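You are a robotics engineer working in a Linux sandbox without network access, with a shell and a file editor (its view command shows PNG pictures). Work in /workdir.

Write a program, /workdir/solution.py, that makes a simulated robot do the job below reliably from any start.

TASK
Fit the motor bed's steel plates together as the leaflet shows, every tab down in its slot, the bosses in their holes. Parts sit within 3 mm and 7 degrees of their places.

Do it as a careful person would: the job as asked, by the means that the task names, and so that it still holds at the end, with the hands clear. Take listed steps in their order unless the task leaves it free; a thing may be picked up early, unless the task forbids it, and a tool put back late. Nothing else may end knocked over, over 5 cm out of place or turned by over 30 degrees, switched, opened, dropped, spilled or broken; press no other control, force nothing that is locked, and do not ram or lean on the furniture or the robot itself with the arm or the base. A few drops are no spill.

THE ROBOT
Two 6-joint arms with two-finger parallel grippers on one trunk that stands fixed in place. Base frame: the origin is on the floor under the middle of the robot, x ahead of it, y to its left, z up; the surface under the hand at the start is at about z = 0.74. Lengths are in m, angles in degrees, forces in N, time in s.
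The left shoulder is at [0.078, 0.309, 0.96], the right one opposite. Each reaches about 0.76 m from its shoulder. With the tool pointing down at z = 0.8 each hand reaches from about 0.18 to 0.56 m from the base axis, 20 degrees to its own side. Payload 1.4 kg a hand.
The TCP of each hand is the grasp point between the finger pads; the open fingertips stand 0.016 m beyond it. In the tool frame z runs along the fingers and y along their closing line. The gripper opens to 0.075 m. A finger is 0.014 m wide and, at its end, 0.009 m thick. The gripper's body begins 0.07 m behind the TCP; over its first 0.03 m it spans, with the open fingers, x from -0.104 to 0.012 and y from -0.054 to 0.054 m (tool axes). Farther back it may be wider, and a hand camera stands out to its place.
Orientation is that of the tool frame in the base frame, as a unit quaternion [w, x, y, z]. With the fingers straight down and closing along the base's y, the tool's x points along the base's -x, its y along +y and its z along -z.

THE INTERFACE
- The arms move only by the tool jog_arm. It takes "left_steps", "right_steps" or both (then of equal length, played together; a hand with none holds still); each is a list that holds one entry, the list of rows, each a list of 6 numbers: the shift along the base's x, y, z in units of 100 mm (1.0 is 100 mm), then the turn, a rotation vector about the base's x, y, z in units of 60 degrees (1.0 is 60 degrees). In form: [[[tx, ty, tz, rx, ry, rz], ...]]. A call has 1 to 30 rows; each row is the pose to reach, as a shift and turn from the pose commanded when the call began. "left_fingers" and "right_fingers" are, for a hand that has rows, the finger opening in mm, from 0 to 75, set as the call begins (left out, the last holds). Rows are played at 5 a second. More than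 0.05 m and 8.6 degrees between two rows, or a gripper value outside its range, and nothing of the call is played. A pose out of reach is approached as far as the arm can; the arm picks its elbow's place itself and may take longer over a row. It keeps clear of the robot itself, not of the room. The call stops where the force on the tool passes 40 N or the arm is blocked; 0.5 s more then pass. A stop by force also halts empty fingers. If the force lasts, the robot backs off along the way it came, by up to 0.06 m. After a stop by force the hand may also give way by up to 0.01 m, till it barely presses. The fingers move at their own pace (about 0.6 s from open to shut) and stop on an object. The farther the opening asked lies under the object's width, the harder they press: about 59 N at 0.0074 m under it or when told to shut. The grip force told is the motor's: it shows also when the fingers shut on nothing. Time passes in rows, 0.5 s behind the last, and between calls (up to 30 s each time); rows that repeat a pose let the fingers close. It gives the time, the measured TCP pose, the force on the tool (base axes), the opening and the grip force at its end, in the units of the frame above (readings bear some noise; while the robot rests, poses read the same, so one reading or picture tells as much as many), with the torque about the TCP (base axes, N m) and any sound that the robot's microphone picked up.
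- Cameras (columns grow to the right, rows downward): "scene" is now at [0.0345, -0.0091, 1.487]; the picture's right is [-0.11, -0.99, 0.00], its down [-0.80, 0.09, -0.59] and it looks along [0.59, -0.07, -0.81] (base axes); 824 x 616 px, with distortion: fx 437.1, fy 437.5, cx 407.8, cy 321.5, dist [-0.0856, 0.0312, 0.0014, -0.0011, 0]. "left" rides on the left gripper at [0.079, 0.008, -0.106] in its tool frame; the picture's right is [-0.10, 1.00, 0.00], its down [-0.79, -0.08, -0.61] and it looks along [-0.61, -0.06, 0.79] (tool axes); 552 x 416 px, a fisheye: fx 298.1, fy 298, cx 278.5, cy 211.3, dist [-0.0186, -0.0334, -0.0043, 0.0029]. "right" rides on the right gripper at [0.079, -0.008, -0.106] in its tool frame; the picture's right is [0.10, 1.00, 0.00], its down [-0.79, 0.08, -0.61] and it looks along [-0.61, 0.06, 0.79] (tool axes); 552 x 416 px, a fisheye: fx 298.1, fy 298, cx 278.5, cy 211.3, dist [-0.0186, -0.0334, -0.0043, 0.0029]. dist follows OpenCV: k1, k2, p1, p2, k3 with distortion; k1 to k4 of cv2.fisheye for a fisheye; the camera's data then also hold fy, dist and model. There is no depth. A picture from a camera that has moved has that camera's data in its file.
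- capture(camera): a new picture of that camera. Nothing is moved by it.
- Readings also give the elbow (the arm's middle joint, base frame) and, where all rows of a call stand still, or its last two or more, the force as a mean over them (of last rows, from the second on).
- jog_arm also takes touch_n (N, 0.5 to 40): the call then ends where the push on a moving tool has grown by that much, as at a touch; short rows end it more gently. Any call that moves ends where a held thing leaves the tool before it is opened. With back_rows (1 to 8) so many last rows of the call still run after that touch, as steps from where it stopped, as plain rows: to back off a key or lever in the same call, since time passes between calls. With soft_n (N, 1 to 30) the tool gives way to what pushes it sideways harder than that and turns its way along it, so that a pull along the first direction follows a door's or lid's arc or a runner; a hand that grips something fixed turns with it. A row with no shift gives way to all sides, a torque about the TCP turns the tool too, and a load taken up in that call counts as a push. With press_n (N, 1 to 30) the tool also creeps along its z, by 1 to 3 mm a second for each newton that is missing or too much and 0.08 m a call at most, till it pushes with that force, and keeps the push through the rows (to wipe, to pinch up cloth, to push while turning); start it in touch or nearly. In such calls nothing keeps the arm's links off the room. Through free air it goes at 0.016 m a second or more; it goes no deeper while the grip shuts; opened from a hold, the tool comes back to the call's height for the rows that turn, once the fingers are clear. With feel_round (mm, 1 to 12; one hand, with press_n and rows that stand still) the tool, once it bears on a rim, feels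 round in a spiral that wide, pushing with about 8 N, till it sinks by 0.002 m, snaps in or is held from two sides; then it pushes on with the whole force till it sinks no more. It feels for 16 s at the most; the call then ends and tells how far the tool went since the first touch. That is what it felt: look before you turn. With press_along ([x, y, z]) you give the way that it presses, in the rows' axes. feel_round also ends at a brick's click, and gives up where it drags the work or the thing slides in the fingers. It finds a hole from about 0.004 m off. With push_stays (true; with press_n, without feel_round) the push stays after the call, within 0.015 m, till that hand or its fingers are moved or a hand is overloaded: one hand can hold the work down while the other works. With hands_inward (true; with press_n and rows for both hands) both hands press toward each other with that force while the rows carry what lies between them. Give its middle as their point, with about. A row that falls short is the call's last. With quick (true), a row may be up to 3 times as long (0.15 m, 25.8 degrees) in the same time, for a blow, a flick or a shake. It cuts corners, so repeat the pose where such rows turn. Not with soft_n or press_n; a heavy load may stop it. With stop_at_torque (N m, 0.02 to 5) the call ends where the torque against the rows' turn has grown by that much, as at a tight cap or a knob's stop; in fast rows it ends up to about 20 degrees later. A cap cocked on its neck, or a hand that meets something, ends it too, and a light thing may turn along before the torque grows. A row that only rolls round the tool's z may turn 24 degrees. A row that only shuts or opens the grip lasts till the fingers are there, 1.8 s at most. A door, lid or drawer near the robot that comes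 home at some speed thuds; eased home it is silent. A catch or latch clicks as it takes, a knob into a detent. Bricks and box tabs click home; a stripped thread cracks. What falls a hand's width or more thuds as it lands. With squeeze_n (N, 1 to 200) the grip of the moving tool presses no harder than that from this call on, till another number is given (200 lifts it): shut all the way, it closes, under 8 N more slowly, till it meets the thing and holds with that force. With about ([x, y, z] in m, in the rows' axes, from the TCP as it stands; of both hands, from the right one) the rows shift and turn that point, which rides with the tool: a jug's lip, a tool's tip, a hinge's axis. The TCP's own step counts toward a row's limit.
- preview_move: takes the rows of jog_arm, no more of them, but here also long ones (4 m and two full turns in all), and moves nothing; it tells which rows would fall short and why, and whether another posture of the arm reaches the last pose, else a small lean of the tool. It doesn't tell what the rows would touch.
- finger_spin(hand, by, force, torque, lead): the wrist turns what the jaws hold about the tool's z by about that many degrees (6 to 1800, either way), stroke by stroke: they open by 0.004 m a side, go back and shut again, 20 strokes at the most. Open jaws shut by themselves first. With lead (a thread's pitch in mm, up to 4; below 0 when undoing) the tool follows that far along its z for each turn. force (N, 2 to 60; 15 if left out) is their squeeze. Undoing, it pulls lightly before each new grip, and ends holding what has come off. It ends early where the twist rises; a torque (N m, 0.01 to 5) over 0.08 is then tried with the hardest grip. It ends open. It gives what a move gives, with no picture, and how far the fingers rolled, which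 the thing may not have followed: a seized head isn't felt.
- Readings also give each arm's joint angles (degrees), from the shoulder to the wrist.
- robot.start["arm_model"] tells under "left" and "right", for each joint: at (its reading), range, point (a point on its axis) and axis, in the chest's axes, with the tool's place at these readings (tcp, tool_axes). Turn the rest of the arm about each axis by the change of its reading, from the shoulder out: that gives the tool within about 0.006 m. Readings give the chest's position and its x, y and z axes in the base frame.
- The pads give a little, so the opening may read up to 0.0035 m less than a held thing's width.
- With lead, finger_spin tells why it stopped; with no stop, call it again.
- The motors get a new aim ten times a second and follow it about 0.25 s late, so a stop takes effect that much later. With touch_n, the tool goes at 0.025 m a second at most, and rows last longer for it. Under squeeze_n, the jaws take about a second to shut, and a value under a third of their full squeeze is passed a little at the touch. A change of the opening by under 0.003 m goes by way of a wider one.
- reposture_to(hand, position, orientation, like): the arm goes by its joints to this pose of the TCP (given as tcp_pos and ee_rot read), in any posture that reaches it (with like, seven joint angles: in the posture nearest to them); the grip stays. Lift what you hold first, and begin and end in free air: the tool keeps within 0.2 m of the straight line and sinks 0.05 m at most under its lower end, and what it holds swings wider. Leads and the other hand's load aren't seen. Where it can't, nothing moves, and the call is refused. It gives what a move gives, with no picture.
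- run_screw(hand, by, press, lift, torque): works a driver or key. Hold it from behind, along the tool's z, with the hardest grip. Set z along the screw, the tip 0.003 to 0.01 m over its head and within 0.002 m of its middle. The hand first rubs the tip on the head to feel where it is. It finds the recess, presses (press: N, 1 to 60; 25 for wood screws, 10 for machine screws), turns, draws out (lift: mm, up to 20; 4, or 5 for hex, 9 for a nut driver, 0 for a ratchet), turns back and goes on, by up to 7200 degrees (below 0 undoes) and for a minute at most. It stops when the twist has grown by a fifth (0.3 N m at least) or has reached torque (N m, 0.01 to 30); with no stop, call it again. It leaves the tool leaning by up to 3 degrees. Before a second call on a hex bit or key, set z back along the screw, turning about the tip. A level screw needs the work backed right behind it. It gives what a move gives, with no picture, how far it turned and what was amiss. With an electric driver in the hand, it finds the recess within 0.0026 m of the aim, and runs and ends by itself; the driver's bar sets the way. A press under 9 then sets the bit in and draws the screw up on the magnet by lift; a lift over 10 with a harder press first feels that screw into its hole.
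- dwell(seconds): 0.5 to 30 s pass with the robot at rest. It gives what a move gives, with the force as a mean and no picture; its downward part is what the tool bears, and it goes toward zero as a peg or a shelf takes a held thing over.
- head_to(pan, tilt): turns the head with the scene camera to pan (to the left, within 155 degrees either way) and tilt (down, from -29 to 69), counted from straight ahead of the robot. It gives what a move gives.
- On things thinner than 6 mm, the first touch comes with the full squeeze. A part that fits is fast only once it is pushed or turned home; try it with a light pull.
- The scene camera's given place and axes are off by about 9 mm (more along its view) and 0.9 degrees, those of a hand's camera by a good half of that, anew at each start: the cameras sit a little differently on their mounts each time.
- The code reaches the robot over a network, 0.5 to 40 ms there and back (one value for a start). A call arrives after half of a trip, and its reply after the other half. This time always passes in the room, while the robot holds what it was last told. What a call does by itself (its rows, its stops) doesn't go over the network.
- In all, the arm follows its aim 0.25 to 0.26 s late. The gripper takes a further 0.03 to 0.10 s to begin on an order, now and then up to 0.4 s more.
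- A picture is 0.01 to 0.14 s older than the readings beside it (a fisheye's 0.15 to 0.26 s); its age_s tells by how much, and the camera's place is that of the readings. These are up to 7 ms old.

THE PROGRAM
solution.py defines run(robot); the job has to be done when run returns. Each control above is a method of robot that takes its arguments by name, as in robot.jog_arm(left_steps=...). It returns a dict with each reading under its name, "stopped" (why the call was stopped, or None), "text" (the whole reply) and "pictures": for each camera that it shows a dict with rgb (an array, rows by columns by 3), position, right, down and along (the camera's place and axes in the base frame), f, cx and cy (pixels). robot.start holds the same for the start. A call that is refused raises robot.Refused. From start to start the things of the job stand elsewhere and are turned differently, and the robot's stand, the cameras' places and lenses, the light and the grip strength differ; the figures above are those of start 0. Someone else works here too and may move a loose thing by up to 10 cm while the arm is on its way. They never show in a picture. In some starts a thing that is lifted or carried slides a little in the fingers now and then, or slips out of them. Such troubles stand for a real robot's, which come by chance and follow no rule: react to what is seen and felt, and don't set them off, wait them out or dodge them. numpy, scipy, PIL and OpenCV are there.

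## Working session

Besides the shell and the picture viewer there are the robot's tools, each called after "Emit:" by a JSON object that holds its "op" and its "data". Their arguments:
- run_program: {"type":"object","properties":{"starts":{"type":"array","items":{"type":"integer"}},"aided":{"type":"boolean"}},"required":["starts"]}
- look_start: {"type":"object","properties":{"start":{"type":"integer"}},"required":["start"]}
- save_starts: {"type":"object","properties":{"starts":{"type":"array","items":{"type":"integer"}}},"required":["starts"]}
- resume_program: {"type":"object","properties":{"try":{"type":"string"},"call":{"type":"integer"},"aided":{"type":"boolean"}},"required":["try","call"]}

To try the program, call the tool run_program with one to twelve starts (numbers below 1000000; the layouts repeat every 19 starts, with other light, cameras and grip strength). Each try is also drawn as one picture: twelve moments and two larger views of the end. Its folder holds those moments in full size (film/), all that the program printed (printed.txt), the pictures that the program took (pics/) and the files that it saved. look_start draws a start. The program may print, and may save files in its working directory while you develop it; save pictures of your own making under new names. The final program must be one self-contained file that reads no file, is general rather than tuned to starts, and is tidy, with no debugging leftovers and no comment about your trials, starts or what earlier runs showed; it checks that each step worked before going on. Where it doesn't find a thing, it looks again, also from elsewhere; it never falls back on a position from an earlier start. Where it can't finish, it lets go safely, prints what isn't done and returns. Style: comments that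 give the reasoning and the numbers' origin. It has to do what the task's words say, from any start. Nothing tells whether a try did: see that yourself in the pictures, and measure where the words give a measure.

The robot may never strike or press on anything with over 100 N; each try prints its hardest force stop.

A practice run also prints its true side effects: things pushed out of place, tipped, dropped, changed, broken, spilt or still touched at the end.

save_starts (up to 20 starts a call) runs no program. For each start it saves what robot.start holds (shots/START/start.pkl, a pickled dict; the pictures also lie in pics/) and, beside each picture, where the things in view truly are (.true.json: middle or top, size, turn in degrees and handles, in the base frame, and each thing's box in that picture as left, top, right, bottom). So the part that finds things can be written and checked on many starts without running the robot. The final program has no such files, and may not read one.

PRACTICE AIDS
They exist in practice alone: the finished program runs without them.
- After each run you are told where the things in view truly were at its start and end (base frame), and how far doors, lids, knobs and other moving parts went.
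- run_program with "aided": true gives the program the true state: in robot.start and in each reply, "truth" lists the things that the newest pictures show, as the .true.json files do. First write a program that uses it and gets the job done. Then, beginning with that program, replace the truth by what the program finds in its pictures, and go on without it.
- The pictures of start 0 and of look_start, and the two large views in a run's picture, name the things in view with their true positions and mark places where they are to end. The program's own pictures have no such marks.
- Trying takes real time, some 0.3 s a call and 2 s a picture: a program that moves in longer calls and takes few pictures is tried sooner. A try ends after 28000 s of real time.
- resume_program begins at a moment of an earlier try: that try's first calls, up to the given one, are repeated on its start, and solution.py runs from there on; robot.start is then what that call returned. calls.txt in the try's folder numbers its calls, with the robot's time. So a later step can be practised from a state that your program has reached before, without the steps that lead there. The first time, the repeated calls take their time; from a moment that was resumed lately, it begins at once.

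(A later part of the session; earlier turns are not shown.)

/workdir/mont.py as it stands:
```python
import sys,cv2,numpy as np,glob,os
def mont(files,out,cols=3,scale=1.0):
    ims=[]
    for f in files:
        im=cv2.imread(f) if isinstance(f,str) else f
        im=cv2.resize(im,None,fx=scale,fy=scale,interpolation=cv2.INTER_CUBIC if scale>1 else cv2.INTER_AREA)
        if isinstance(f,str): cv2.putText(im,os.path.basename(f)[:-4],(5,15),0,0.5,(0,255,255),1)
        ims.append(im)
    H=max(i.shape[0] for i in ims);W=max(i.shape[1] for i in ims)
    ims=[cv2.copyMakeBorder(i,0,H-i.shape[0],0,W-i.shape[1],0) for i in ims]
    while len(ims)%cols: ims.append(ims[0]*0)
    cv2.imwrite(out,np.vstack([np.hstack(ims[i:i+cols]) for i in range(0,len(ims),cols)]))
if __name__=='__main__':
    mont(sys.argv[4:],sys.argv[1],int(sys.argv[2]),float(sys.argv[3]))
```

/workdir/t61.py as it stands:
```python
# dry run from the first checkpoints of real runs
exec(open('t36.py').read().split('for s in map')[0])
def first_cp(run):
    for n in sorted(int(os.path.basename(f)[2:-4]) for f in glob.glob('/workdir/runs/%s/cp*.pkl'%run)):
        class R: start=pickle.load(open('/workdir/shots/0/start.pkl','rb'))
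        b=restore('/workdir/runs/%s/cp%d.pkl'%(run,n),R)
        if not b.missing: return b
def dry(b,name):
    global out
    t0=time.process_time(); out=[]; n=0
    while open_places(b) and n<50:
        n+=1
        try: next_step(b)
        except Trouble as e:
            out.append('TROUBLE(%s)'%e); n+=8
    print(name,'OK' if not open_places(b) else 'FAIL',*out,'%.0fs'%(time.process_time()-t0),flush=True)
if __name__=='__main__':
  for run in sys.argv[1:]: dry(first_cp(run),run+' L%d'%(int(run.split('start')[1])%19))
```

```bash
cd /workdir && cat src/i_handle.py src/ii_drag.py
```

```text
# --------------------------------------------------------------------------------------
# Taking parts up and putting them down.
# --------------------------------------------------------------------------------------

def check_on(bench, arm, thing, search=12 * MM, turns=(0,)):
    """Find a resting part again with this hand's camera; how far it was from where it was believed to be."""
    before, view = thing.probes, bench.look(arm.hand)
    result = find_near(bench, [view], thing, search, turns)
    if not result.good or len(turns) > 1 or search > 20 * MM: show('check', [view], [thing], bench.things)  #DEV
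    if thing.shape is BOSS and result.support < 0.62:      # it may have tipped or rolled
        match, boss = boss_at([view], thing.middle[:2], [t for t in bench.things if t is not thing], max(search, 21 * MM), 6)
        if boss: trace('other lie?', match, boss.middle, boss.pose[:3, 2]); show('lie', [view], [boss], [t for t in bench.things if t is not thing])  #DEV
        if match > max(result.support + 0.06, CONVINCING):
            thing.pose = boss.pose
            return np.inf
    if not result.good:
        raise Lost(thing)
    return np.linalg.norm(thing.probes - before, axis=1).max()


def holds(arm, width):
    """The pads give, so the opening reads up to 3.5 mm too small; on a 5 mm plate it reads about 4.3 mm."""
    return max(2 * MM, width - 4.5 * MM) < arm.opening < width + 2 * MM


def close_on(bench, plan):
    """Look at the part from just above, come down and shut the fingers on it."""
    arm, grip, thing = plan.arm, plan.grip, plan.thing
    trace('TAKE', thing.shape.name, arm.hand, plan.cost, grip.width / MM, to_six(inverse(pose(axes=DOWN)) @ grip.tool) * UNITS)  #DEV
    thing.pose = plan.start
    thing.balks += 1
    bench.travel(arm, arm.angles_for(above(thing.pose @ grip.tool, ABOVE)), fingers=grip.width + plan.spare)
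    if check_on(bench, arm, thing) > 10 * MM and not bench.holder(thing):
        thing.balks -= 1
        raise Trouble(f"the {thing.shape.name} is not quite where it was")
    thing.tried.append((arm.hand, grip.tool))
    target = thing.pose @ grip.tool
    arm.glide(above(target, ABOVE - 12 * MM), 6 * MM)
    arm.learn_lag(0.5)
    arm.glide(target, 8 * MM)
    # The pads centre the part; it can be off only along them.
    slip = to_six(inverse(arm.tool) @ target) * [1, 0, 1, 0, 1, 0]
    trace('miss', difference(arm.tool, target) * UNITS)  #DEV
    arm.follow([arm.goal] * 3, fingers=0)
    trace('width', arm.opening / MM)  #DEV
    if not holds(arm, grip.width):
        arm.follow([arm.goal] * 3, fingers=grip.width + plan.spare)
        raise Lost(thing, "did not come between the fingers as it should")
    arm.held, arm.grip, thing.balks = thing, from_six(slip) @ inverse(grip.tool), 0
    return target


def take(bench, plan):
    bench.park(bench.arms[other(plan.arm.hand)])
    target = close_on(bench, plan)
    plan.thing.likely = [plan.thing.pose]
    plan.arm.glide(above(target, lift_height(plan.thing.shape)), 6 * MM)


def let_go(arm):
    """Take the strain out of the arm first, or it would spring against the part as the fingers open. The tool's pose."""
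    here = arm.angles
    arm.follow([here] * 6, bear=0, shake=[1.4, 1.4, 1.2, 1, 0, 0])
    thing, arm.held = arm.held, None
    thing.pose, thing.balks = arm.tool @ arm.grip, 0
    arm.follow([here] * 3, fingers=min(arm.opening + 11 * MM, WIDE), shake=[0] * 3)
    trace('let go, spring', difference(arm.tool, arm.tool_at(here)) * UNITS)  #DEV
    return arm.tool_at(here)


def hand_over(bench, offer, plan):
    giver, taker, thing = offer.arm, plan.arm, offer.thing
    trace('PASS', thing.shape.name, offer.goal[:3, 3], offer.goal[2, :3])  #DEV
    bench.park(taker)
    tool = offer.goal @ inverse(giver.grip)
    bench.travel(giver, giver.angles_for(tool))
    giver.steady(tool, 2 * MM)
    close_on(bench, plan)
    taker.follow([taker.goal] * 2)        # it takes up the weight
    giver.glide(let_go(giver) @ shift(z=-ABOVE), 6 * MM)
    taker.check_hold()
    bench.park(giver)


def put_down(bench, arm, goal):
    thing, tool = arm.held, goal @ inverse(arm.grip)
    trace('PUT', thing.shape.name, goal[:3, 3], goal[2, :3])  #DEV
    bench.travel(arm, arm.angles_for(above(tool, ABOVE)))
    thing.likely.insert(0, goal)
    if thing.shape in PLATES:     # the grooves are 8 mm wide
        arm.steady(above(tool, 24 * MM), MM)
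    else:
        arm.glide(above(tool, 8 * MM), 8 * MM)
        arm.learn_lag(0.5)
    arm.glide(above(tool, -5 * MM), 2 * MM)
    arm.glide(above(let_go(arm), ABOVE), 6 * MM)
    thing.pose = pose([*thing.pose[:2, 3], goal[2, 3]], goal[:3, :3])
    check_on(bench, arm, thing)


def back_off(bench, arm):
    """After a stop, straight up into free air."""
    if not arm.aim_known:
        arm.renew_aim()
    for _ in range(2):
        if bench.clearance(arm, arm.angles, bench.obstacles(arm)) < 10 * MM and arm.tool[2, 3] < TALLEST + 0.08:
            arm.glide(above(arm.tool, 40 * MM), 5 * MM)


# --------------------------------------------------------------------------------------
# Far out the fingers can only point away from the shoulder, so a rail that lies crosswise there cannot be
# gripped; nor can one that leans on something. It is drawn into the open with the shut fingertips in its end slot.
# --------------------------------------------------------------------------------------

SLOT = 75 * MM                    # from the rail's middle
TRAIL = 0.15                      # the rail follows like a trailer with its axle about this far behind the fingertips
STRIDE = 15 * MM


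class Pointer:
    """Poses of a hand with its lowest fingertip on a point. The hand is spun, to keep its camera off the bench.

    Spun by 90 degrees and wide open, the lower finger is almost as low as the gripper's body, and reaches farthest.
    """

    def __init__(self, arm, spin, obstacles, near, steepest=-15, swing=0):
        self.arm, self.spin, self.swing, self.obstacles, self.known = arm, spin, swing, obstacles, {}
        self.opening, flattest = (WIDE, -84) if abs(spin) == 90 else (0, -66)
        self.corner = np.array([0 if self.opening else 7 * MM, -np.sign(spin) * (9 * MM + self.opening / 2), 16 * MM])
        # For each reach, the pitch is as steep as the joints allow.
        reaches, pitches = np.arange(0.3, 0.8, 0.003), np.arange(steepest, flattest, -1)
        outward = unit((near - SHOULDER[arm.hand]) * [1, 1, 0])
        tools = np.array([[self.tool(near, pitch) for pitch in pitches]] * len(reaches))
        tools[..., :3, 3] += (reaches - (near - SHOULDER[arm.hand]) @ outward)[:, None, None] * outward
        able = leeway(arm.rough_angles(tools)) > np.interp(reaches, (0.66, 0.76 if self.opening else 0.73), (12, 0.5))[:, None]
        self.reaches, self.pitches = reaches[able.any(1)], pitches[able.argmax(1)[able.any(1)]]

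    def tool(self, point, pitch=None):
        way = (point - SHOULDER[self.arm.hand])[:2]
        pitch = np.interp(np.linalg.norm(way), self.reaches, self.pitches) if pitch is None else pitch
        axes = tool_axes(heading(way) + self.swing, pitch) @ rotation(EZ * self.spin * DEG)
        return pose(point - axes @ self.corner, axes)

    def fits(self, point):
        reach = np.linalg.norm((point - SHOULDER[self.arm.hand])[:2])
        return (len(self.reaches) > 0 and self.reaches[0] < reach < self.reaches[-1]
                and self.obstacles.clearance(hand_things(self.tool(point), self.opening), 4 * MM) >= 4 * MM)

    def can(self, spot):
        """Whether the hand has room with its tip on a rail there, to the nearest centimetre."""
        key = (round(spot[0], 2), round(spot[1], 2))
            self.known[key] = self.fits(np.r_[key, TABLE + 7 * MM])


def floor_plan(bench, without):
    """A function that tells how far spots on the bench are from anything that stands on it."""
    cell, (corner, far) = 2 * MM, bench.region
    taken = np.ones(np.ceil((far - corner) / cell).astype(int), np.uint8)
    taken[round((bench.edge - corner[0]) / cell):-2, 2:-2] = 0
    for thing in bench.things:
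        for prism in thing.shape.prisms if thing is not without else ():
            corners = np.array([(*point, z) for point in prism.loops[0] for z in (prism.low, prism.high)]) @ prism.axes
            cv2.fillConvexPoly(taken, cv2.convexHull(np.rint((apply(thing.pose, corners)[:, 1::-1] - corner[::-1]) / cell).astype(np.int32)), 1)
    room = cell * (cv2.distanceTransform(1 - taken, cv2.DIST_L2, 5) - cv2.distanceTransform(taken, cv2.DIST_L2, 5))

    def look_up(spots):
        at = np.clip(np.rint((spots - corner) / cell).astype(int), 0, np.array(room.shape) - 1)
        return room[at[..., 0], at[..., 1]]
    return look_up


def trailing(state):
    """The rail's pose from the slot's place and the rail's direction."""
    return shift(*(state[:2] + SLOT * state[2:]), TABLE + 3.5 * MM) @ turn(EZ, heading(state[2:]))


def crowding(states, room):
    """The rail is 17 mm to each side, and is to pass things by 6 mm; what that lacks, summed along it."""
    stations = np.linspace(SLOT - 84 * MM, SLOT + 84 * MM, 17)[:, None]
    return np.maximum(23 * MM - room(states[:, None, :2] + stations * states[:, None, 2:]), 0).sum(1)


def drag_paths(pointer, start, room):
    """Stride by stride, the best ways for the slot to all that is newly in reach, and their costs."""
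    strides = STRIDE * np.array([(np.cos(a), np.sin(a)) for a in np.arange(16) * np.pi / 8])
    paths, costs, seen = start[None, None], np.zeros(1), set()
    least = crowding(paths[:, -1], room)
    while True:
        last = np.repeat(paths[:, -1], len(strides), 0)
        parent, moves = np.repeat(np.arange(len(paths)), len(strides)), np.tile(strides, (len(paths), 1))
        states = np.c_[last[:, :2] + moves, unit(TRAIL * last[:, 2:] - moves)]
        crowd = crowding(states, room)
        bend = np.linalg.norm(moves - (paths[:, -1, :2] - paths[:, -2, :2])[parent], axis=1) if paths.shape[1] > 1 else 0
        total = costs[parent] + crowd + bend ** 2 / STRIDE
        # It is pulled or swung but not pushed, and never gets more crowded than it has been.
        fine = (crowd < 1.1 * least[parent] + 3 * MM) & (np.sum(moves * last[:, 2:], 1) < 0.25 * STRIDE) & (room(states[:, :2]) > 4 * MM)
        cells, kept = np.rint(states / [0.012, 0.012, 0.12, 0.12]).astype(int).tolist(), []
        for i in np.flatnonzero(fine)[np.argsort(total[fine])]:
            if tuple(cells[i]) not in seen and pointer.can(states[i]):
                seen.add(tuple(cells[i]))
                kept.append(i)
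        if not kept:
            return
        paths = np.concatenate([paths[parent[kept]], states[kept, None]], 1)
        costs, least = total[kept], np.minimum(least[parent], crowd)[kept]
        yield paths, costs


def outlook(states, room):
    """How far the rail's middle is inside the hands' reach, and what it lacks of lying free with room for the fingers."""
    middles = states[:, :2] + SLOT * states[:, 2:]
    ways = [middles - shoulder[:2] for shoulder in SHOULDER.values()]
    # The hands reach 0.47 m when pointing down, and up to 0.17 m more along the rail when it points their way.
    spare = np.max([0.47 + 0.17 * np.abs(np.sum(unit(way) * states[:, 2:], 1)) - np.linalg.norm(way, axis=1) for way in ways], 0)
    return np.minimum(spare, 0.03), crowding(states, room) + 3 * np.maximum(38 * MM - room(middles), 0)


def plan_drag(bench, rail, place):
    """The hand and the shortest way for its tip to where the rail can be taken for its place.

    Failing that, the way to where it lies most free and near, from where its other end may be drawn; else None.
    """
    room, obstacles, searches = floor_plan(bench, rail), around(bench, rail), []
    starts = np.array([np.r_[rail.pose[:2, 3] - SLOT * along, along] for along in both_ways(unit(rail.pose[:2, 0]))])
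    for arm, spin in itertools.product(bench.arms.values(), both_ways(45)):
        pointer = Pointer(arm, spin, obstacles, np.r_[rail.middle[:2], TABLE + 7 * MM])
        searches += [(pointer, drag_paths(pointer, start, room)) for start in starts if room(start[:2]) > 4 * MM and pointer.can(start)]
    most, hopeful = np.subtract(*outlook(starts, room)).max() + (8 - 15 * rail.balks) * MM, None
    for stride, (pointer, search) in itertools.product(range(50), searches):
        for paths, costs in itertools.islice(search, 1):
            spare, lack = outlook(paths[:, -1], room)
            ready = np.flatnonzero((spare > 0) & (lack == 0))
            if len(ready):
                path = paths[ready[np.argmin((costs - spare)[ready])]]
                plan = plan_fitting(bench, rail, place, trailing(path[-1]))
                if plan and plan.cost < 14:
                    return pointer, path
            hope = spare - lack - stride * MM
            if stride > 0 and hope.max() > most:
                most, hopeful = hope.max(), (pointer, paths[hope.argmax()])
    return hopeful


def draw_along(pointer, points, force):
    """Come down on the first point, bear on it with this force and go through the others."""
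    arm, start = pointer.arm, pointer.tool(points[0])
    arm.glide(shift(z=12 * MM) @ start, 6 * MM)
    arm.learn_lag(0.5)
    arm.glide(shift(z=3 * MM) @ start, 3 * MM)
    trace('  over', difference(arm.tool, start) * UNITS)  #DEV
    fine = [points[0]] * 4 + [a + (b - a) * t for a, b in zip(points, points[1:]) for t in (0.5, 1)] + [points[-1]] * 4
    # The soft arm would trail behind, so it leans the way that it goes with about what the friction takes.
    ways = [unit(b - a) for a, b in zip(fine[:1] + fine, fine)]
    pushes = [force * (0.1 * sum(ways[max(i - 3, 0):i + 1]) - EZ * min(1, (i + 1) / 4)) for i in range(len(fine))]
    arm.follow([arm.angles_for(pointer.tool(point)) for point in fine], [(push, pointer.corner) for push in pushes])
    reached = apply(arm.tool, pointer.corner)
    trace('  drawn', (points[-1] - points[0]) / MM, 'miss', (reached - points[-1]) / MM, np.array(arm.link.reading[arm.hand + '_ft_force']))  #DEV
    arm.follow([arm.angles] * 3, [(pushes[-1] * share, pointer.corner) for share in (0.5, 0, 0)])
    arm.glide(shift(z=45 * MM) @ arm.tool, 6 * MM)
    return reached


def point_at(bench, pointer, thing, point):
    """Bring the fingertip over a point of a part and look at the part; the point, as it is then seen to lie."""
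    arm, local = pointer.arm, apply(inverse(thing.pose), point)
    bench.park(bench.arms[other(arm.hand)])
    bench.travel(arm, arm.angles_for(shift(z=45 * MM) @ pointer.tool(point)), fingers=pointer.opening)
    if check_on(bench, arm, thing) > 15 * MM:
        raise Trouble(f"the {thing.shape.name} is not quite where it was")
    thing.likely = [thing.pose]
    return apply(thing.pose, local)


def drag(bench, rail, pointer, path):
    """One stroke of up to 15 cm; then the rail is looked at again."""
    path = path[:11]
    trace('DRAG', pointer.arm.hand, pointer.spin, path[0] * 1000, path[-1] * 1000)  #DEV
    slot = np.array([-SLOT * np.sign(rail.pose[:2, 0] @ path[0, 2:]), 0, 0])
    start = point_at(bench, pointer, rail, apply(rail.pose, slot) + 3.5 * MM * EZ)
    reached = draw_along(pointer, [start] + [np.r_[state[:2], TABLE + 7 * MM] for state in path[1:]], 8)
    rail.pose = trailing(np.r_[reached[:2], path[-1, 2:]])
    check_on(bench, pointer.arm, rail, 30 * MM, range(-24, 25, 4))


class Stroke:
    """A fingertip comes down at `start` with `force` (N) and goes straight along `way`; after `idle` the part moves too."""

    def __init__(self, cost, pointer, start, way, force, idle=0.0, length=0.0):
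        self.cost, self.pointer, self.start, self.way, self.force, self.idle, self.length = cost, pointer, start, way, force, idle, length


def strokes(bench, thing, obstacles):
    """A flat part is drawn by its top. So can a boss be, but it tips over; it stays up if pushed low with a finger's side."""
    ways = [np.array([np.cos(a), np.sin(a), 0]) for a in np.arange(12) * np.pi / 6]
    for arm, side in itertools.product(bench.arms.values(), (1, -1)):
        if thing.shape is BOSS:
            foot, top = (np.r_[thing.middle[:2], z] for z in (thing.probes[:, 2].min() + 5 * MM, thing.probes[:, 2].max()))
            for swing in (0, 12, 24, 36):
                pointer = Pointer(arm, 90 * side, obstacles, foot, -56, swing * side)
                way, _, ahead = pointer.tool(foot, -89.9)[:3, :3].T
                yield Stroke(0, pointer, foot + (ahead * 8 - way * 28) * MM, way, 3, 10 * MM)
            pointer = Pointer(arm, 90 * side, obstacles, top, -76)
            yield from (Stroke(7.5 + on / 4, pointer, top + way * on * MM, way, 5) for way in ways for on in (-6, 0, 6))
        elif abs(thing.pose[2, 2 if thing.shape is RAIL else 1]) > 0.7:
            for spin in (45, 90):
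                pointer = Pointer(arm, spin * side, obstacles, thing.middle + 3 * MM * EZ)
                yield from (Stroke(spin / 90, pointer, thing.middle + 3 * MM * EZ, way, 10) for way in ways)


def plan_nudge(bench, thing):
    """The best short stroke after which the part can be gripped; None if there is none."""
    shape, obstacles, best = thing.shape, around(bench, thing), Stroke(16 + 4 * thing.balks, None, None, None, 0)

    @functools.lru_cache(maxsize=None)
    def pick_cost(*step):
        picks = any_picks(bench, Thing(shape, pose(step) @ thing.pose), obstacles)
        return picks[0].cost if picks else np.inf
    for stroke in sorted(strokes(bench, thing, obstacles), key=lambda stroke: stroke.cost):
        for centimetres in range(12):
            length = centimetres * 10 * MM
            step, cost = stroke.way * max(length - stroke.idle, 0), stroke.cost + 30 * length
            there = Thing(shape, pose(step) @ thing.pose)
            if cost > best.cost or not stroke.pointer.fits(stroke.start + stroke.way * length) or length > stroke.idle and (
                    there.overlaps(obstacles.things) or there.probes[:, 0].min() < min(bench.edge, thing.probes[:, 0].min())):
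                break
            if centimetres in (5, 8, 11):     # it is to do also if the part stops a little short
                cost += max(pick_cost(*step), pick_cost(*(0.8 * step)))
                if cost < best.cost:
                    best = Stroke(cost, stroke.pointer, stroke.start, stroke.way, stroke.force, stroke.idle, length)
    return best if best.pointer else None


def nudge(bench, thing, stroke):
    pointer = stroke.pointer
    trace('NUDGE', thing.shape.name, pointer.arm.hand, pointer.spin, pointer.swing, stroke.start, stroke.way * stroke.length, stroke.force)  #DEV
    start = point_at(bench, pointer, thing, stroke.start)
    reached = draw_along(pointer, [start + stroke.way * length for length in np.linspace(0, stroke.length, 11)], stroke.force)
    thing.pose, thing.balks = shift(*(reached - start - stroke.way * stroke.idle)[:2]) @ thing.pose, 0
    check_on(bench, pointer.arm, thing, 30 * MM, (0,) if thing.shape is BOSS else range(-24, 25, 4))
```

```bash
cd /workdir && cat src/j_fit.py src/k_run.py
```

```text
# --------------------------------------------------------------------------------------
# Putting a held part into its place.
# --------------------------------------------------------------------------------------

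def watch(bench, arm, poses):
    """Bring the other hand's camera to where it sees most of the held part, which is to go through these poses.

    Returns the camera to watch with, which is the head's if the hand finds no place.
    """
    watcher = bench.arms[other(arm.hand)]
    worker = [arm.things(arm.rough_angles(place @ inverse(arm.grip))) for place in poses]
    parts = [Thing(arm.held.shape, place) for place in poses]
    others = [thing for thing in bench.things if thing is not arm.held]
    obstacles = Obstacles(others + parts, bench.wall, arm=sum(worker, []))
    view, side = copy.copy(watcher.newest_view), 1 if watcher.hand == "right" else -1
    view.blockers, rated = worker[0], []
    for yaw, pitch, aside in itertools.product(range(-30, 151, 20), (-10, -30, -50), (-30, 0, 30)):
        for distance in (0.2, 0.25, 0.3, 0.36):
            tool = viewpoint(watcher.hand, parts[0].middle - [0, 0, 0.01], side * yaw, pitch, distance, aside=aside)
            angles = watcher.rough_angles(tool)
            if leeway(angles) > 6 and bench.clearance(watcher, angles, obstacles, WIDE) > 22 * MM:
                view.pose = tool @ watcher.calibration.mount
                edges = Edges(view, parts[:1], others)
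                # Edges that run along the part say nothing of where it is lengthwise.
                rated.append((len(edges) * np.sum(np.abs(edges.tangents @ poses[0][:3, 0]) < 0.8), tool))
                break
    for score, tool in sorted(rated, key=lambda entry: -entry[0])[:8]:
        goal = watcher.angles_for(tool)
        if bench.route(watcher, goal, WIDE):
            trace('watch', np.sqrt(score))  #DEV
            try:
                bench.travel(watcher, goal, fingers=WIDE)
                return watcher.hand
            except Trouble as trouble:
                note(trouble)
    bench.park(watcher)
    return "scene"


def measure_held(bench, arm, watcher, doubt):
    """Where the part sits in the hand, from the hand's own camera, which sees it edge on, and the watching one."""
    thing, views = arm.held, [bench.look(camera) for camera in (arm.hand, watcher)]
    if not any(view.anchored for view in views):
        raise Lost(bench.sole)
    tool, before = arm.tool, thing.pose
    result = refit(views, thing, bench.things, spreads((doubt / MM, 0.5, doubt / MM), (0, doubt / MM, 0.4)), tool)
    if result.support < 0.6:      # it may have slid or swung between the pads
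        slid, middle = Thing(thing.shape, before), apply(tool, 10 * MM * EZ)
        swings = [about(middle, turn(tool[:3, 1], a)) for a in range(-32, 33, 4)]
        wide = refit(views, slid, [t for t in bench.things if t is not thing], spreads((10, 0.7, 10), (0.7, 12, 0.7)), tool,
                     swings, grid(1.5 * MM, 21 * MM, 0, 21 * MM) @ tool[:3, :3].T)
        trace('slid?', result.support, result.evidence, wide.six * UNITS, wide.support, wide.evidence)  #DEV
        if wide.evidence > 1.15 * result.evidence:
            thing.pose, result = slid.pose, wide
    trace('held', [int(v.anchored) for v in views], result.six * UNITS, result.support, result.count, 'drift', arm.drift * UNITS)  #DEV
    if doubt > MM or result.support < 0.6: show('held', views, [thing, bench.sole] + bench.fitted, bench.things, (before, tool))  #DEV
    if result.support < 0.3:
        raise Trouble(f"the {thing.shape.name} is not to be seen in the hand")
    arm.grip = inverse(tool) @ thing.pose


def hover(bench, arm, watcher, place):
    """Hold the part still at this pose, as the cameras see it."""
    for _ in range(3):
        arm.steady(place @ inverse(arm.grip), 0.7 * MM)
        measure_held(bench, arm, watcher, MM)
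        miss = np.linalg.norm(arm.held.probes - apply(place, arm.held.shape.probes), axis=1).max()
        trace('  hover', offset(arm, place) * UNITS, miss / MM)  #DEV
        if miss < 2.5 * MM:
            break
    if miss > 1.0 * MM:
        arm.steady(place @ inverse(arm.grip), 0.7 * MM)


def offset(arm, goal):
    """Of the held part from its goal, in the goal's axes, by the joints' readings."""
    return to_six(inverse(goal) @ arm.tool @ arm.grip)


def press(arm, goal, poses, forces, shake=None):
    """Lead the part through poses and push with forces (N), both in the goal's frame, one of each a row."""
    back, foot = inverse(arm.grip), apply(arm.grip, EZ * arm.held.shape.box[0, 2])
    arm.follow([arm.angles_for(goal @ place @ back) for place in poses], [(goal[:3, :3] @ force, foot) for force in forces],
               shake=None if shake is None else [shake] * (len(poses) - 1) + [0])
    trace('  press', np.array(forces[-1]), '->', offset(arm, goal) * UNITS)  #DEV
    peek(arm, goal)  #DEV


def ramp(start, end, count):
    return [np.array(start) + (np.array(end) - np.array(start)) * (i + 1) / count for i in range(count)]


def catch_slot(bench, arm, watcher, goal):
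    """Get tabs or a spigot into their openings, which have 0.4 mm to spare a side and no lead-in.

    The part leans, so that one edge of its foot is lowest. That edge lands inside the opening, short of the far wall,
    and is dragged against the wall; there the rest of the foot has room and drops in.
    """
    shape = arm.held.shape
    inward = (SHOULDER[arm.hand] - goal[:3, 3]) @ goal[:3, :3] * [1, 1, 0]
    inward = unit(inward) if shape is BOSS else np.sign(inward) * EY
    half, lean = (6, 9) if shape is BOSS else (2.5, 6)
    corner = inward * half * MM + EZ * shape.box[0, 2]
    tilt = pose(axes=rotation(cross(EZ, inward) * lean * DEG))

    def at(short, height):
        foot = corner + inward * (0.4 * MM - short) + EZ * (height + ENTRY[shape])
        return pose(foot) @ tilt @ pose(-corner)
    hover(bench, arm, watcher, goal @ at(1.6 * MM, 3 * MM))
    down, pull, caught = -3.5 * EZ, 3.5 * inward, ENTRY[shape] - 3 * MM
    press(arm, goal, [at(1.6 * MM, z) for z in ramp(3 * MM, 0, 3)] + [at(1.6 * MM, 0)] * 4, [0 * EZ] * 3 + ramp(0 * EZ, down, 4))
    if offset(arm, goal)[2] > caught:
        press(arm, goal, [at(short, -0.5 * MM) for short in ramp(1.6 * MM, 0, 8)], ramp(down, down + pull, 8))
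    for size in (0, 2.5, 4):
        if offset(arm, goal)[2] < caught:
            return True
        # The pull fades, or the wall's friction would hold the foot up.
        forces = [1.8 * down + pull * (1 - row / 15) + cross(EZ, inward) * size * np.sin(row * np.pi / 4) for row in range(16)]
        press(arm, goal, [at(0, -MM)] * 16, forces, shake=1.6)
    return offset(arm, goal)[2] < caught


def way_down(shape, height):
    """A rail comes down with one end lower, so that it meets its four tabs one after the other."""
    return shift(z=height) @ turn(EY, np.clip(height / (75 * MM) / DEG, 0, 3) * (shape is RAIL))


def work_down(arm, goal):
    """Lower the part. Where it catches, push and waggle it, each time a little more; whether it got down."""
    shape, stalls = arm.held.shape, 0
    while stalls < 5:
        start = offset(arm, goal)
        height = start[2]
        if stalls == 0:
            end = to_six(way_down(shape, max(height - 16 * MM, 0)))
            poses = [from_six(six) for six in ramp(start * [0, 0, 1, 1, 1, 0], end, 8)]
            press(arm, goal, poses + poses[-1:] * 2, [-4 * EZ * (height < 20 * MM)] * 10)
        else:
            phases = np.arange(24) * np.pi / 6
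            size = (stalls - 1) / 3
            press(arm, goal, [way_down(shape, height - 2 * MM) @ turn(EZ, 2.0 * size * np.sin(1.5 * a)) for a in phases],
                  [np.array([3.5 * size * np.sin(a), 4 * size * np.sin(2 * a), -6]) for a in phases], shake=1.6)
        now = offset(arm, goal)[2]
        if now < 0.7 * MM:
            return True
        stalls = 0 if height - now > (11 * MM if stalls == 0 else 2.5 * MM) else stalls + 1
    return False


def resting_on(bench, shape, home):
    """A rail's or boss's pose on the parts that carry it, as these truly sit."""
    carriers, spots = {RAIL: ((MIDDLE_RIB, END_RIB), [(x, 0, 0) for x in both_ways(25, 75)]),
                       BOSS: ((RAIL,), [(0, 0, -10)])}.get(shape, ((), []))
    shifts = []
    for spot in apply(home, np.array(spots).reshape(-1, 3) * MM):
        under = min((thing for thing in bench.fitted if thing.shape in carriers),
                    key=lambda thing: thing.nearest(spot[None], 0.05))
        shifts.append(apply(under.pose @ inverse(under.home), spot) - spot)
    return pose(np.mean(shifts, 0) * [1, 1, 0.5]) @ home if shifts else home


def misfit(thing, home):
    """How far a part stands above its place at the worst point, and how far its middle is to the side."""
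    if thing.shape is BOSS:
        home = home @ turn(EZ, heading(home[:3, :3].T @ thing.pose[:3, 0]))
    else:
        home = min((home @ half for half in HALF_TURNS), key=lambda place: np.abs(place - thing.pose).sum())
    miss = thing.probes - apply(home, thing.shape.probes)
    return miss[:, 2].max(), np.linalg.norm(miss[:, :2].mean(0)), home


def accept(bench, thing, home):
    """Count a part as fitted if it is within the task's 3 mm; one that stands on its tabs is over 6 mm too high."""
    tidy_pose(thing)
    high, aside, home = misfit(thing, home)
    if max(high, aside) < 3 * MM:
        thing.home = home
        bench.loose.remove(thing)
        bench.fitted.append(thing)
    return thing.home is not None


def check_fitted(bench, views):
    """Parts have some play in their places, and are nudged by those that come after them. One that is out is looked for."""
    for thing in list(bench.fitted):
        spread = spreads((0.7, 0.7, 2), (2, 2, 0) if thing.shape is BOSS else (2, 1, 0.7))
        start = to_six(inverse(thing.home) @ thing.pose)
        result = fit(views, [Thing(thing.shape, thing.home)], thing.home, spread,
                     [other for other in bench.things if other is not thing], start=start)
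        if result.count > 40 and result.support > 0.4:
            thing.pose = result.motion @ thing.home
        trace('   ', thing.shape.name, result.six * UNITS, result.support, result.count, 'misfit', np.array(misfit(thing, thing.home)[:2]) / MM)  #DEV
        if result.count > 100 and (result.support < 0.42 or misfit(thing, thing.home)[0] > 4.5 * MM):
            note(f"the {thing.shape.name} may have come out of its place")
            lose(bench, thing)


def set_in(bench, arm, home):
    thing, goal = arm.held, resting_on(bench, arm.held.shape, home)
    entry = ENTRY[thing.shape]
    high = goal @ shift(z=entry + 30 * MM)
    bench.travel(arm, arm.angles_for(high @ inverse(arm.grip)))
    thing.likely = [goal @ shift(z=z) for z in (0, entry)] + thing.likely
    watcher = watch(bench, arm, [goal @ shift(z=entry + 15 * MM), goal, goal @ shift(z=entry + 50 * MM)])
    for attempt in range(3):
        measure_held(bench, arm, watcher, 2.5 * MM)
        trace('  high', offset(arm, goal) * UNITS, 'goal', to_six(inverse(home) @ goal)[:3] / MM)  #DEV
        if not plan_move([as_held(arm)], home, around(bench, thing), entry + 20 * MM):
            raise Trouble(f"the {thing.shape.name} has slid too far in the fingers")
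        if thing.shape in (LONG_RIB, EYE, BOSS):
            caught = catch_slot(bench, arm, watcher, goal)
        else:                     # notches have lead-ins, and the rail's slots more room
            hover(bench, arm, watcher, goal @ way_down(thing.shape, entry + (7 if thing.shape is RAIL else 4) * MM))
            caught = True
        if caught and work_down(arm, goal):
            break
        trace('  stuck')  #DEV
        arm.follow([arm.angles] * 2)
        arm.glide(shift(z=entry + 18 * MM - offset(arm, goal)[2]) @ arm.tool, 3 * MM)
    else:
        raise Trouble(f"the {thing.shape.name} does not go in")
    arm.glide(above(let_go(arm), 45 * MM), 6 * MM)
    thing.pose = goal
    views = [bench.look(camera) for camera in (arm.hand, watcher)]
    result = refit(views, thing, bench.things, spreads((1, 1, 3), (3, 2, 1)), goal)
    trace('FITTED', thing.shape.name, result.six * UNITS, result.support, result.count)  #DEV
    show('fitted', views, [thing], bench.things)  #DEV
    if result.support < 0.42:
        raise Lost(thing)
    if not accept(bench, thing, home):
        raise Trouble(f"the {thing.shape.name} is not right down")
    check_fitted(bench, views)


# --------------------------------------------------------------------------------------
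# The job. Each step is chosen from how things stand, so that after any trouble the work simply goes on.
# --------------------------------------------------------------------------------------

def place_for(bench, thing):
    return next(place for place in open_places(bench) if place.shape is thing.shape)


def on_the_work(bench, thing):
    points = apply(inverse(bench.sole.pose), thing.probes)
    return np.any(np.all(np.abs(points[:, :2]) < SOLE.box[1, :2], 1) & (points[:, 2] > -2 * MM))


def lift_over(bench, thing, picks):
    """Lay a part where it can be taken for its place, or pass it to the other hand; whether there was a way to."""
    plan = plan_laying(bench, picks, place_for(bench, thing)) if picks else None
    passing = plan_passing(bench, picks) if picks and not plan and thing.shape in PLATES else None
    if (plan or passing) and not bench.holder(thing):
        take(bench, plan or passing[0])
    if plan:
        put_down(bench, plan.arm, plan.goal)
    elif passing:
        hand_over(bench, *passing)
    return bool(plan or passing)


def slide_over(bench, thing):
    way = plan_drag(bench, thing, place_for(bench, thing)) if thing.shape is RAIL else None
    stroke = None if way else plan_nudge(bench, thing)
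    if way:
        drag(bench, thing, *way)
    elif stroke:
        nudge(bench, thing, stroke)
    return bool(way or stroke)


def move_over(bench, thing, first=True):
    """Bring a part to a better spot or lie, or first one that hinders that; whether there was a way to."""
    thing.moves += 1
    picks = any_picks(bench, thing, around(bench, thing))
    if picks and picks[0].cost + 4 * thing.balks < 12:
        return lift_over(bench, thing, picks) or slide_over(bench, thing)
    return (first and any(move_over(bench, part, False) for part in hindrances(bench, thing))
            or slide_over(bench, thing) or lift_over(bench, thing, picks))


def lay_down(bench, arm):
    if arm.held.balks > 4 or not lift_over(bench, arm.held, [as_held(arm)]):
        plan = plan_parting(bench, arm)
        if plan is None:
            raise Trouble(f"there is nowhere to lay the {arm.held.shape.name}")
        put_down(bench, arm, plan.goal)


def carry_on(bench, arm):
    """With a part still in the hand: fit it if it is its turn and the grip allows, else lay it down."""
    place, thing, plan = open_places(bench)[0], arm.held, None
    thing.balks += 1
    if thing.shape is place.shape and thing.balks < 3 and not any(on_the_work(bench, part) for part in bench.loose if part is not thing):
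        plan = plan_move([as_held(arm)], place.pose, around(bench, thing), ENTRY[place.shape] + 30 * MM)
    return set_in(bench, arm, plan.goal) if plan else lay_down(bench, arm)


def look_ahead(bench):
    """The ribs will stand in the way of some parts that can be reached now; whether one such was moved."""
    for thing in bench.loose:
        if thing.shape not in PLATES and thing.moves < 6:
            plan = plan_fitting(bench, thing, place_for(bench, thing))
            if (plan is None or plan.cost > 12 + 2 * thing.moves) and move_over(bench, thing):
                return True
            thing.moves = 6
    return False


def make_room(bench, parts):
    """For parts that cannot be got at: move a neighbour, or take the last part off the work again."""
    beside = [thing for thing in bench.loose if thing not in parts and thing.moves < 9
              and any(thing.nearest(part.probes, 0.04) < (0.04 if part.shape in PLATES or thing.shape not in PLATES else 0.02) for part in parts)]
    if any(move_over(bench, thing) for thing in beside):
        return True
    if parts[0].balks > 1 and bench.fitted and on_the_work(bench, parts[0]):
        thing = bench.fitted.pop()
        thing.home = None
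        bench.loose.append(thing)
        return move_over(bench, thing)
    return False


def next_step(bench):
    for arm in bench.arms.values():
        if arm.held and not bench.missing:
            return carry_on(bench, arm)
    if bench.missing:
        return search(bench)
    place = open_places(bench)[0]
    wanted = [thing for thing in bench.loose if thing.shape is place.shape]
    if any(accept(bench, thing, place.pose) for thing in wanted):     # it slipped straight into its place
        return None
    in_the_way = sorted((thing for thing in bench.loose if on_the_work(bench, thing)), key=lambda thing: -thing.middle[2])
    if len(in_the_way) > 1 or (in_the_way and in_the_way[0] not in wanted):
        wanted = in_the_way
    elif not bench.fitted and look_ahead(bench):
        return None
    else:
        wanted = in_the_way or wanted
        plan = cheapest(plan_fitting(bench, thing, place) for thing in wanted)
        if plan and plan.cost + 4 * plan.thing.balks > 20 and plan.thing.moves < 9 and move_over(bench, plan.thing):
            return None
        if plan:
            take(bench, plan)
            return set_in(bench, plan.arm, plan.goal)
    if not any(move_over(bench, thing) for thing in wanted) and not make_room(bench, wanted):
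        wanted[0].balks += 1
        raise Lost(wanted[0], "cannot be taken as it lies")
    return None


def attempt(bench, step):
    """Do one step from clear air; whether it went without trouble."""
    try:
        for arm in bench.arms.values():
            back_off(bench, arm)
        step(bench)
    except Trouble as trouble:
        note(trouble)
        trace('TROUBLE', trouble)  #DEV
        if isinstance(trouble, Lost) and not bench.holder(trouble.thing):
            lose(bench, trouble.thing)
        return False
    return True


def do_job(bench):
    steps, fewest = 0, len(open_places(bench))
    while open_places(bench) and steps < 70:          # steps since the work last got further; a trouble counts as four
        checkpoint(bench)  #DEV
        steps += 1 if attempt(bench, next_step) else 4
        if len(open_places(bench)) < fewest:
            steps, fewest = 0, len(open_places(bench))


def clear_hands(bench):
    for arm in bench.arms.values():
        if arm.held:
            arm.held.balks += 3
            lay_down(bench, arm)
    bench.park(*bench.arms.values())


def run(robot):
    cv2.setNumThreads(1)
    bench = Bench(robot)
    surveyed = any(attempt(bench, survey) for _ in range(3))
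    if surveyed:
        do_job(bench)
    any(attempt(bench, clear_hands) for _ in range(4))
    left = [place.shape.name for place in open_places(bench)] if surveyed else ["all parts"]
    note("Not fitted: " + ", ".join(left) if left else "All 14 parts are in their places.")
```

```bash
cd /workdir && grep -l "slipped out" runs/*/trace.txt | while read f; do echo "== $f"; grep -E -B3 -A8 "slipped out" $f | grep -E "TAKE|PUT|slipped|LOSE|FOUND|FITTED|candidate|watch" | cut -c1-150; done | head -90
```

```text
== runs/023_start20/trace.txt
38 PUT round boss [0.426 0.450 0.754] [0.00 0.00 1.00]
40 TROUBLE the round boss slipped out of the fingers
40 LOSE round boss [0.428 0.451 0.813]
55 PUT top rail [0.396 -0.570 0.743] [0.00 0.00 1.00]
58 TROUBLE the top rail slipped out of the fingers
58 LOSE top rail [0.399 -0.573 0.760]
60 FOUND top rail [0.396 -0.572 0.744] [0.01 -0.02 1.00]
== runs/023_start31/trace.txt
138 TROUBLE the square middle rib slipped out of the fingers
138 LOSE square middle rib [0.444 0.296 0.879]
== runs/024_start47/trace.txt
98 PUT top rail [0.444 0.480 0.743] [0.00 0.00 1.00]
99 TROUBLE the top rail slipped out of the fingers
99 LOSE top rail [0.597 -0.048 0.874]
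419 TROUBLE the top rail slipped out of the fingers
419 LOSE top rail [0.463 0.008 0.827]
== runs/024_start48/trace.txt
88 TROUBLE the top rail slipped out of the fingers
88 LOSE top rail [0.381 -0.010 0.796]
90 FOUND top rail [0.375 -0.014 0.751] [0.01 -0.01 1.00]
90 TAKE top rail right 3.64 34.00 [1.74 0.00 -13.97 0.00 -10.00 0.00]
== runs/025_start66/trace.txt
53 PUT round boss [0.457 -0.360 0.754] [0.00 0.00 1.00]
54 TROUBLE the round boss slipped out of the fingers
54 LOSE round boss [0.418 0.040 0.855]
77 PUT round boss [0.457 -0.360 0.754] [0.00 0.00 1.00]
78 TROUBLE the round boss slipped out of the fingers
78 LOSE round boss [0.410 0.110 0.854]
192 TROUBLE the long rib slipped out of the fingers
192 LOSE long rib [0.462 -0.297 0.832]
194 FOUND long rib [0.453 -0.297 0.780] [0.02 0.02 1.00]
194 TAKE long rib right 0.01 5.00 [1.74 0.00 -45.97 0.00 -10.00 0.00]
505 TROUBLE the top rail slipped out of the fingers
505 LOSE top rail [0.686 0.268 0.801]
== runs/025_start67/trace.txt
89 PUT round boss [0.438 -0.420 0.751] [0.97 0.24 0.00]
90 TROUBLE the round boss slipped out of the fingers
90 LOSE round boss [0.382 -0.231 0.886]
```

```bash
cd /workdir && cat dev.py; cat t48.py | head -60; cat t62.py | head -60
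```

```text
import glob,json,pickle,os,time,sys
for f in sorted(glob.glob(os.environ.get('SRC','/workdir/src')+'/*.py')): exec(compile(open(f).read(),f,'exec'))
from mont import mont
exec(open("/workdir/rec.py").read())
np.set_printoptions(precision=2,suppress=True,linewidth=200)
def loadview(path):
    d=json.load(open(path+'.json')); d['rgb']=cv2.imread(path+'.png')[...,::-1].copy(); return View(d)
def overlay(view,things,others=(),scale=2,crop=None,color=(0,255,0),gap=2.0,im=None):
    if im is None: im=cv2.resize(view.rgb[...,::-1],None,fx=scale,fy=scale,interpolation=cv2.INTER_CUBIC)
    if things:
      e=Edges(view,things,others,gap)
      if len(e):
        _,px,n=e.draw(np.eye(4)); w,c=e.look(px,n,2); m=(c*np.exp(-0.5*(w/0.8)**2)).max(1)
        for p,g in zip(px,m):
            cv2.circle(im,tuple(int(round(v*8)) for v in ((p+0.5)*scale-0.5)),5,color if g>0.3 else (0,0,255),-1,cv2.LINE_AA,3)
    if crop is not None: im=im[crop[1]*scale:crop[3]*scale,crop[0]*scale:crop[2]*scale]
    return im
def measure_old(pairs,face,sym=(1,1,1),reach=3,minn=3):
    acc={}
    for v,t,others in pairs:
        e=Edges(v,[t],others,1.0); P,px,n=e.draw(np.eye(4)); w,c=e.look(px,n,reach)
        sc=c*np.exp(-0.5*(w/reach)**2); k=sc.argmax(1); r=w[np.arange(len(k)),k]; ok=sc.max(1)>0.4
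        S=t.shape
        for i in np.flatnonzero(ok):
            j=e.index[i]
            if abs(S.first[j]@face)<0.99: continue
            if S.first[j]@t.pose[:3,:3].T@(v.eye-P[i])<0: continue
            o=t.pose[:3,:3]@S.second[j]; g=(v.project(P[i]+1e-5*o)-px[i])@n[i]/1e-5
            if abs(g)<700: continue
            mid=S.points[S.edge==S.edge[j]].mean(0)*1000; nn=S.second[j].copy()
            for a in range(3):
                if sym[a] and mid[a]<-1e-6: mid[a]*=-1; nn[a]*=-1
            mid=mid-np.array(face)*(mid@face)
            acc.setdefault((tuple(np.round(mid,1)+0),tuple(np.round(nn,1)+0)),[]).append(r[i]/g*1000)
    for k in sorted(acc):
        if len(acc[k])>=minn: print('  ',[float(x) for x in k[0]],[float(x) for x in k[1]],'%.2f'%np.median(acc[k]),len(acc[k]))
def lock(path,things,others=(),sp=(8,4)):
    v=loadview(path); best=None
    for a in (0,1):
        f=fit([v],things,v.pose,spreads(*sp),others,reach=(16,12,8,5,3,2,1.2,1.0,1.0)[a*2:])
        if best is None or f.evidence>best.evidence: best=f
    f=best; v.pose=inverse(f.motion)@v.pose; print(path[-9:],f.six[:3]*1000,f.six[3:]/DEG,round(f.support,2),f.count); return v

def lock2(path,things,others=(),wide=0.036):
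    v=loadview(path); e=Edges(v,things,others)
    mid=e.points.mean(0); ax=unit(mid-v.eye)
    off=grid(0.002,wide,wide)@v.pose[:3,:2].T
    hits=scan(e,[about(mid,turn(EZ,a))@pose(ax*d) for a in(-6,-3,0,3,6) for d in(-0.01,0,0.01)],off,2.0)
    fs=[fit([v],things,v.pose,spreads(15,5),others,reach=(6,4,2.5,1.5,1,1),start=to_six(inverse(v.pose)@m@v.pose)) for sc,m in hits]
    f=max(fs,key=lambda f:f.evidence); v.pose=inverse(f.motion)@v.pose; print(path[-9:],f.six[:3]*1000,f.six[3:]/DEG,round(f.support,2),f.count); return v
def refit_old(V,t,sp,others=(),reach=(6,4,2.5,1.5,1,1)):
    f=fit(V,[t],t.pose,spreads(*sp),others,reach=reach); t.pose=f.motion@t.pose; print(t.shape.name,t.pose[:3,3]*1000,heading(t.pose[:3,0]),round(f.support,2),f.count); return f

class Replay:
    class Refused(Exception): pass
    class End(BaseException): pass
    def __init__(s,d,stop=None):
        s.d=d; s.log=pickle.load(open(d+'/log.pkl','rb')); s.n=0; s.stop=stop
        s.files=dict(zip([i for i,l in enumerate(s.log) if l[0]=='capture'],sorted((f for f in glob.glob(d+'/pics/*.png') if '/000_' not in f),key=lambda f:int(os.path.basename(f).split('_')[0])))); s.start=s._fill(0)
    def _fill(s,n):
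        r=dict(s.log[n][2]); r['pictures']={k:dict(p,rgb=cv2.imread(s.files[n] if n else '%s/pics/000_%s.png'%(s.d,k))[...,::-1].copy()) for k,p in r.get('pictures',{}).items()}; return r
    def __getattr__(s,name):
        def f(**kw):
            s.n+=1
            if s.n>=len(s.log) or s.n==s.stop: raise s.End()
            if s.log[s.n][0]!=name: print('replay diverged at',s.n,name,s.log[s.n][0]); raise s.End()
            if 'refused' in s.log[s.n][2]: raise s.Refused()
            return s._fill(s.n)
        return f
def truth(s):
    T=[]
    for f in glob.glob(f'/workdir/shots/{s%19}/pics/*.true.json'):
        for t in json.load(open(f))["things"]:
            if not any(t['name']==u['name'] and np.allclose(t['centre'],u['centre'],atol=0.003) for u in T): T.append(t)
    return T
def survey_data(s):
    sole,V=pickle.load(open('/workdir/v/survey%d.pkl'%s,'rb')); views=[]
    for p,ps,us,an in V:
        v=View(p); v.pose=ps; v.usable=us; v.anchored=an; v.picture=p; views.append(v)
    return Thing(SOLE,sole),views
def truth_in(s,sole):
    T=truth(s); c=[t for t in T if t['name']=='sole plate'][0]['centre']
    X=sole.pose@turn(EZ,0 if sole.pose[0,0]>0 else 180)@inverse(pose((c[0],c[1],0.748)))
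    for t in T: t['p']=apply(X,np.array(t['centre']))
    return T
SH={s.name:s for s in (SOLE,LONG_RIB,MIDDLE_RIB,END_RIB,EYE,RAIL,BOSS,LONG_STAND,SHORT_STAND,REST,BLOCK,LEAFLET)}
def known_data(s): return [Thing(SH[n],p) for n,p in pickle.load(open('/workdir/v/known%d.pkl'%s,'rb'))]
def crop_at(v,things,others,scale=3,half=(110,80),at=None):
    c=v.project(np.mean([t.middle for t in things],0) if at is None else at).round().astype(int)
    c=np.clip(c,half,v.size-np.array(half))
    return overlay(v,things,others,scale=scale,crop=(c[0]-half[0],c[1]-half[1],c[0]+half[0],c[1]+half[1]))
def fake_bench(s):
    class R: start=pickle.load(open('/workdir/shots/%d/start.pkl'%s,'rb'))
    K=[Thing(SH[n],p) for n,p in pickle.load(open('/workdir/v/all%d.pkl'%s,'rb'))]
    rr=Replay('/workdir/runs/01%d_start%d'%(s>9,s)); b=Bench(rr)
    for arm in b.arms.values(): b.park(arm)
    b.find_sole()
    for h in HANDS: b.calibrate(b.arms[h])
    b.sole=K[0]; b.loose=[t for t in K if t.shape in PLATES+(RAIL,BOSS)]; b.fixtures=[t for t in K[1:] if t not in b.loose]; b.floor=TABLE; b.wall=[t for t in K if t.shape is LEAFLET][0].pose[0,3]+0.04
    return b
_fb=fake_bench
def fake_bench(s):
    f='/workdir/v/cal%d.pkl'%s
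    if not os.path.exists(f):
        b=_fb(s); pickle.dump([(a.calibration.values,a.calibration.mount,a.goal) for a in b.arms.values()],open(f,'wb')); return b
    class R: start=pickle.load(open('/workdir/shots/%d/start.pkl'%s,'rb'))
    b=Bench(R); K=[Thing(SH[n],p) for n,p in pickle.load(open('/workdir/v/all%d.pkl'%s,'rb'))]
    for a,(v,m,g) in zip(b.arms.values(),pickle.load(open(f,'rb'))): a.calibration.values=v; a.calibration.mount=m; a.goal=g; a.calibration.unshift=inverse(about(SHOULDER[a.hand],from_six(v[:6])))
    b.sole=K[0]; b.loose=[t for t in K if t.shape in PLATES+(RAIL,BOSS)]; b.fixtures=[t for t in K[1:] if t not in b.loose]; b.floor=TABLE; b.wall=[t for t in K if t.shape is LEAFLET][0].pose[0,3]+0.04
    return b
def replay_from(run,n,stop=None,cp=None):
    """bench restored at checkpoint n of a run, with a robot that replays from there"""
    rr=Replay('/workdir/runs/'+run,stop); base=int(open('/workdir/runs/%s/base.txt'%run).read().split()[1]) if os.path.exists('/workdir/runs/%s/base.txt'%run) else 0
    at=[int(l.split()[0]) for l in open('/workdir/runs/%s/trace.txt'%run) if ' checkpoint %d '%n in l]
    rr.n=(at[-1] if at else n)-base; k=rr.n
    while rr.log[k][0]=='capture': k-=1
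    rr.start=dict(rr.log[k][2])
    return restore(cp or '/workdir/runs/%s/cp%d.pkl'%(run,n),rr)
# flat plates at some places: is there a way?
exec(open('/workdir/dev.py').read())
b=fake_bench(8)
for shape in PLATES:
    t=[t for t in b.loose if t.shape is shape][0]; keep=t.pose
    for x,y,base,yaw,roll in [(0.35,0.02,8,20,90),(0.36,0.0,8,110,-90),(0.53,0.45,0,200,90),(0.5,-0.52,0,70,90)]:
        t.pose=shift(x,y)@resting(shape,roll,0,base,[yaw])[0]; t0=time.process_time()
        picks=plan_picks(b,t,grips_for(shape)+makeshift_grips(shape),around(b,t)); lay=plan_laying(b,picks,place_for(b,t)) if picks else None
        p=plan_passing(b,picks) if picks and not lay else None
        print(shape.name,x,y,yaw,len(picks),picks and round(picks[0].cost,1),'lay' if lay else p and (p[0].arm.hand,p[0].grip.tool[:3,3]*1000,round(p[1].cost,1),p[1].grip.tool[:3,3]*1000,p[1].grip.tool[:3,2],p[0].goal[:3,3]),round(time.process_time()-t0,1))
    t.pose=keep
# dry runs of every layout with the calibrations and frame errors of other runs
exec(open('t61.py').read().split("if __name__")[0])
RUNS=sorted(os.path.basename(d) for d in glob.glob('/workdir/runs/02[3-9]_start*'))
RUNS=[r for r in RUNS if first_cp(r)]
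def nominal(L): return [Thing(SH[n],p) for n,p in pickle.load(open('/workdir/v/all%d.pkl'%L,'rb'))]
def err(sole,L):
    o=np.array([0.025,0.015]); c=np.round((sole.pose[:2,3]-o)/0.05)*0.05+o
    return sole.pose@turn(EZ,0 if sole.pose[0,0]>0 else 180)@inverse(pose((c[0],c[1],0.748)))
def combo(L,seed):
    rng=np.random.default_rng(seed*100+L); run=RUNS[rng.integers(len(RUNS))]; b=first_cp(run); E=err(b.sole,int(run.split('start')[1])%19)
    same=[r for r in RUNS if int(r.split('start')[1])%19==L]
    K=nominal(L) if not same or rng.random()<0.3 else first_cp(same[rng.integers(len(same))]).things
    X=E@inverse(err(K[0],L)); K=[Thing(t.shape,X@t.pose) for t in K]
    for t in K:
        if t.shape in (RAIL,BOSS,REST,BLOCK): t.pose=moved(t.pose,rng.normal(size=6)*spreads((0.7,0.7,0.2),(0,0,0.3)))
    b.sole=K[0]; b.fitted=[]; b.loose=[t for t in K if t.shape in PARTS]; b.fixtures=[t for t in K[1:] if t not in b.loose]; b.wall=[t for t in K if t.shape is LEAFLET][0].pose[0,3]+0.04
    return b,'L%d/%d %s'%(L,seed,run[9:])
if __name__=='__main__':
  for seed in map(int,sys.argv[1].split(',')):
    for L in (map(int,sys.argv[2:]) if sys.argv[2:] else range(19)): dry(*combo(L,seed))
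```

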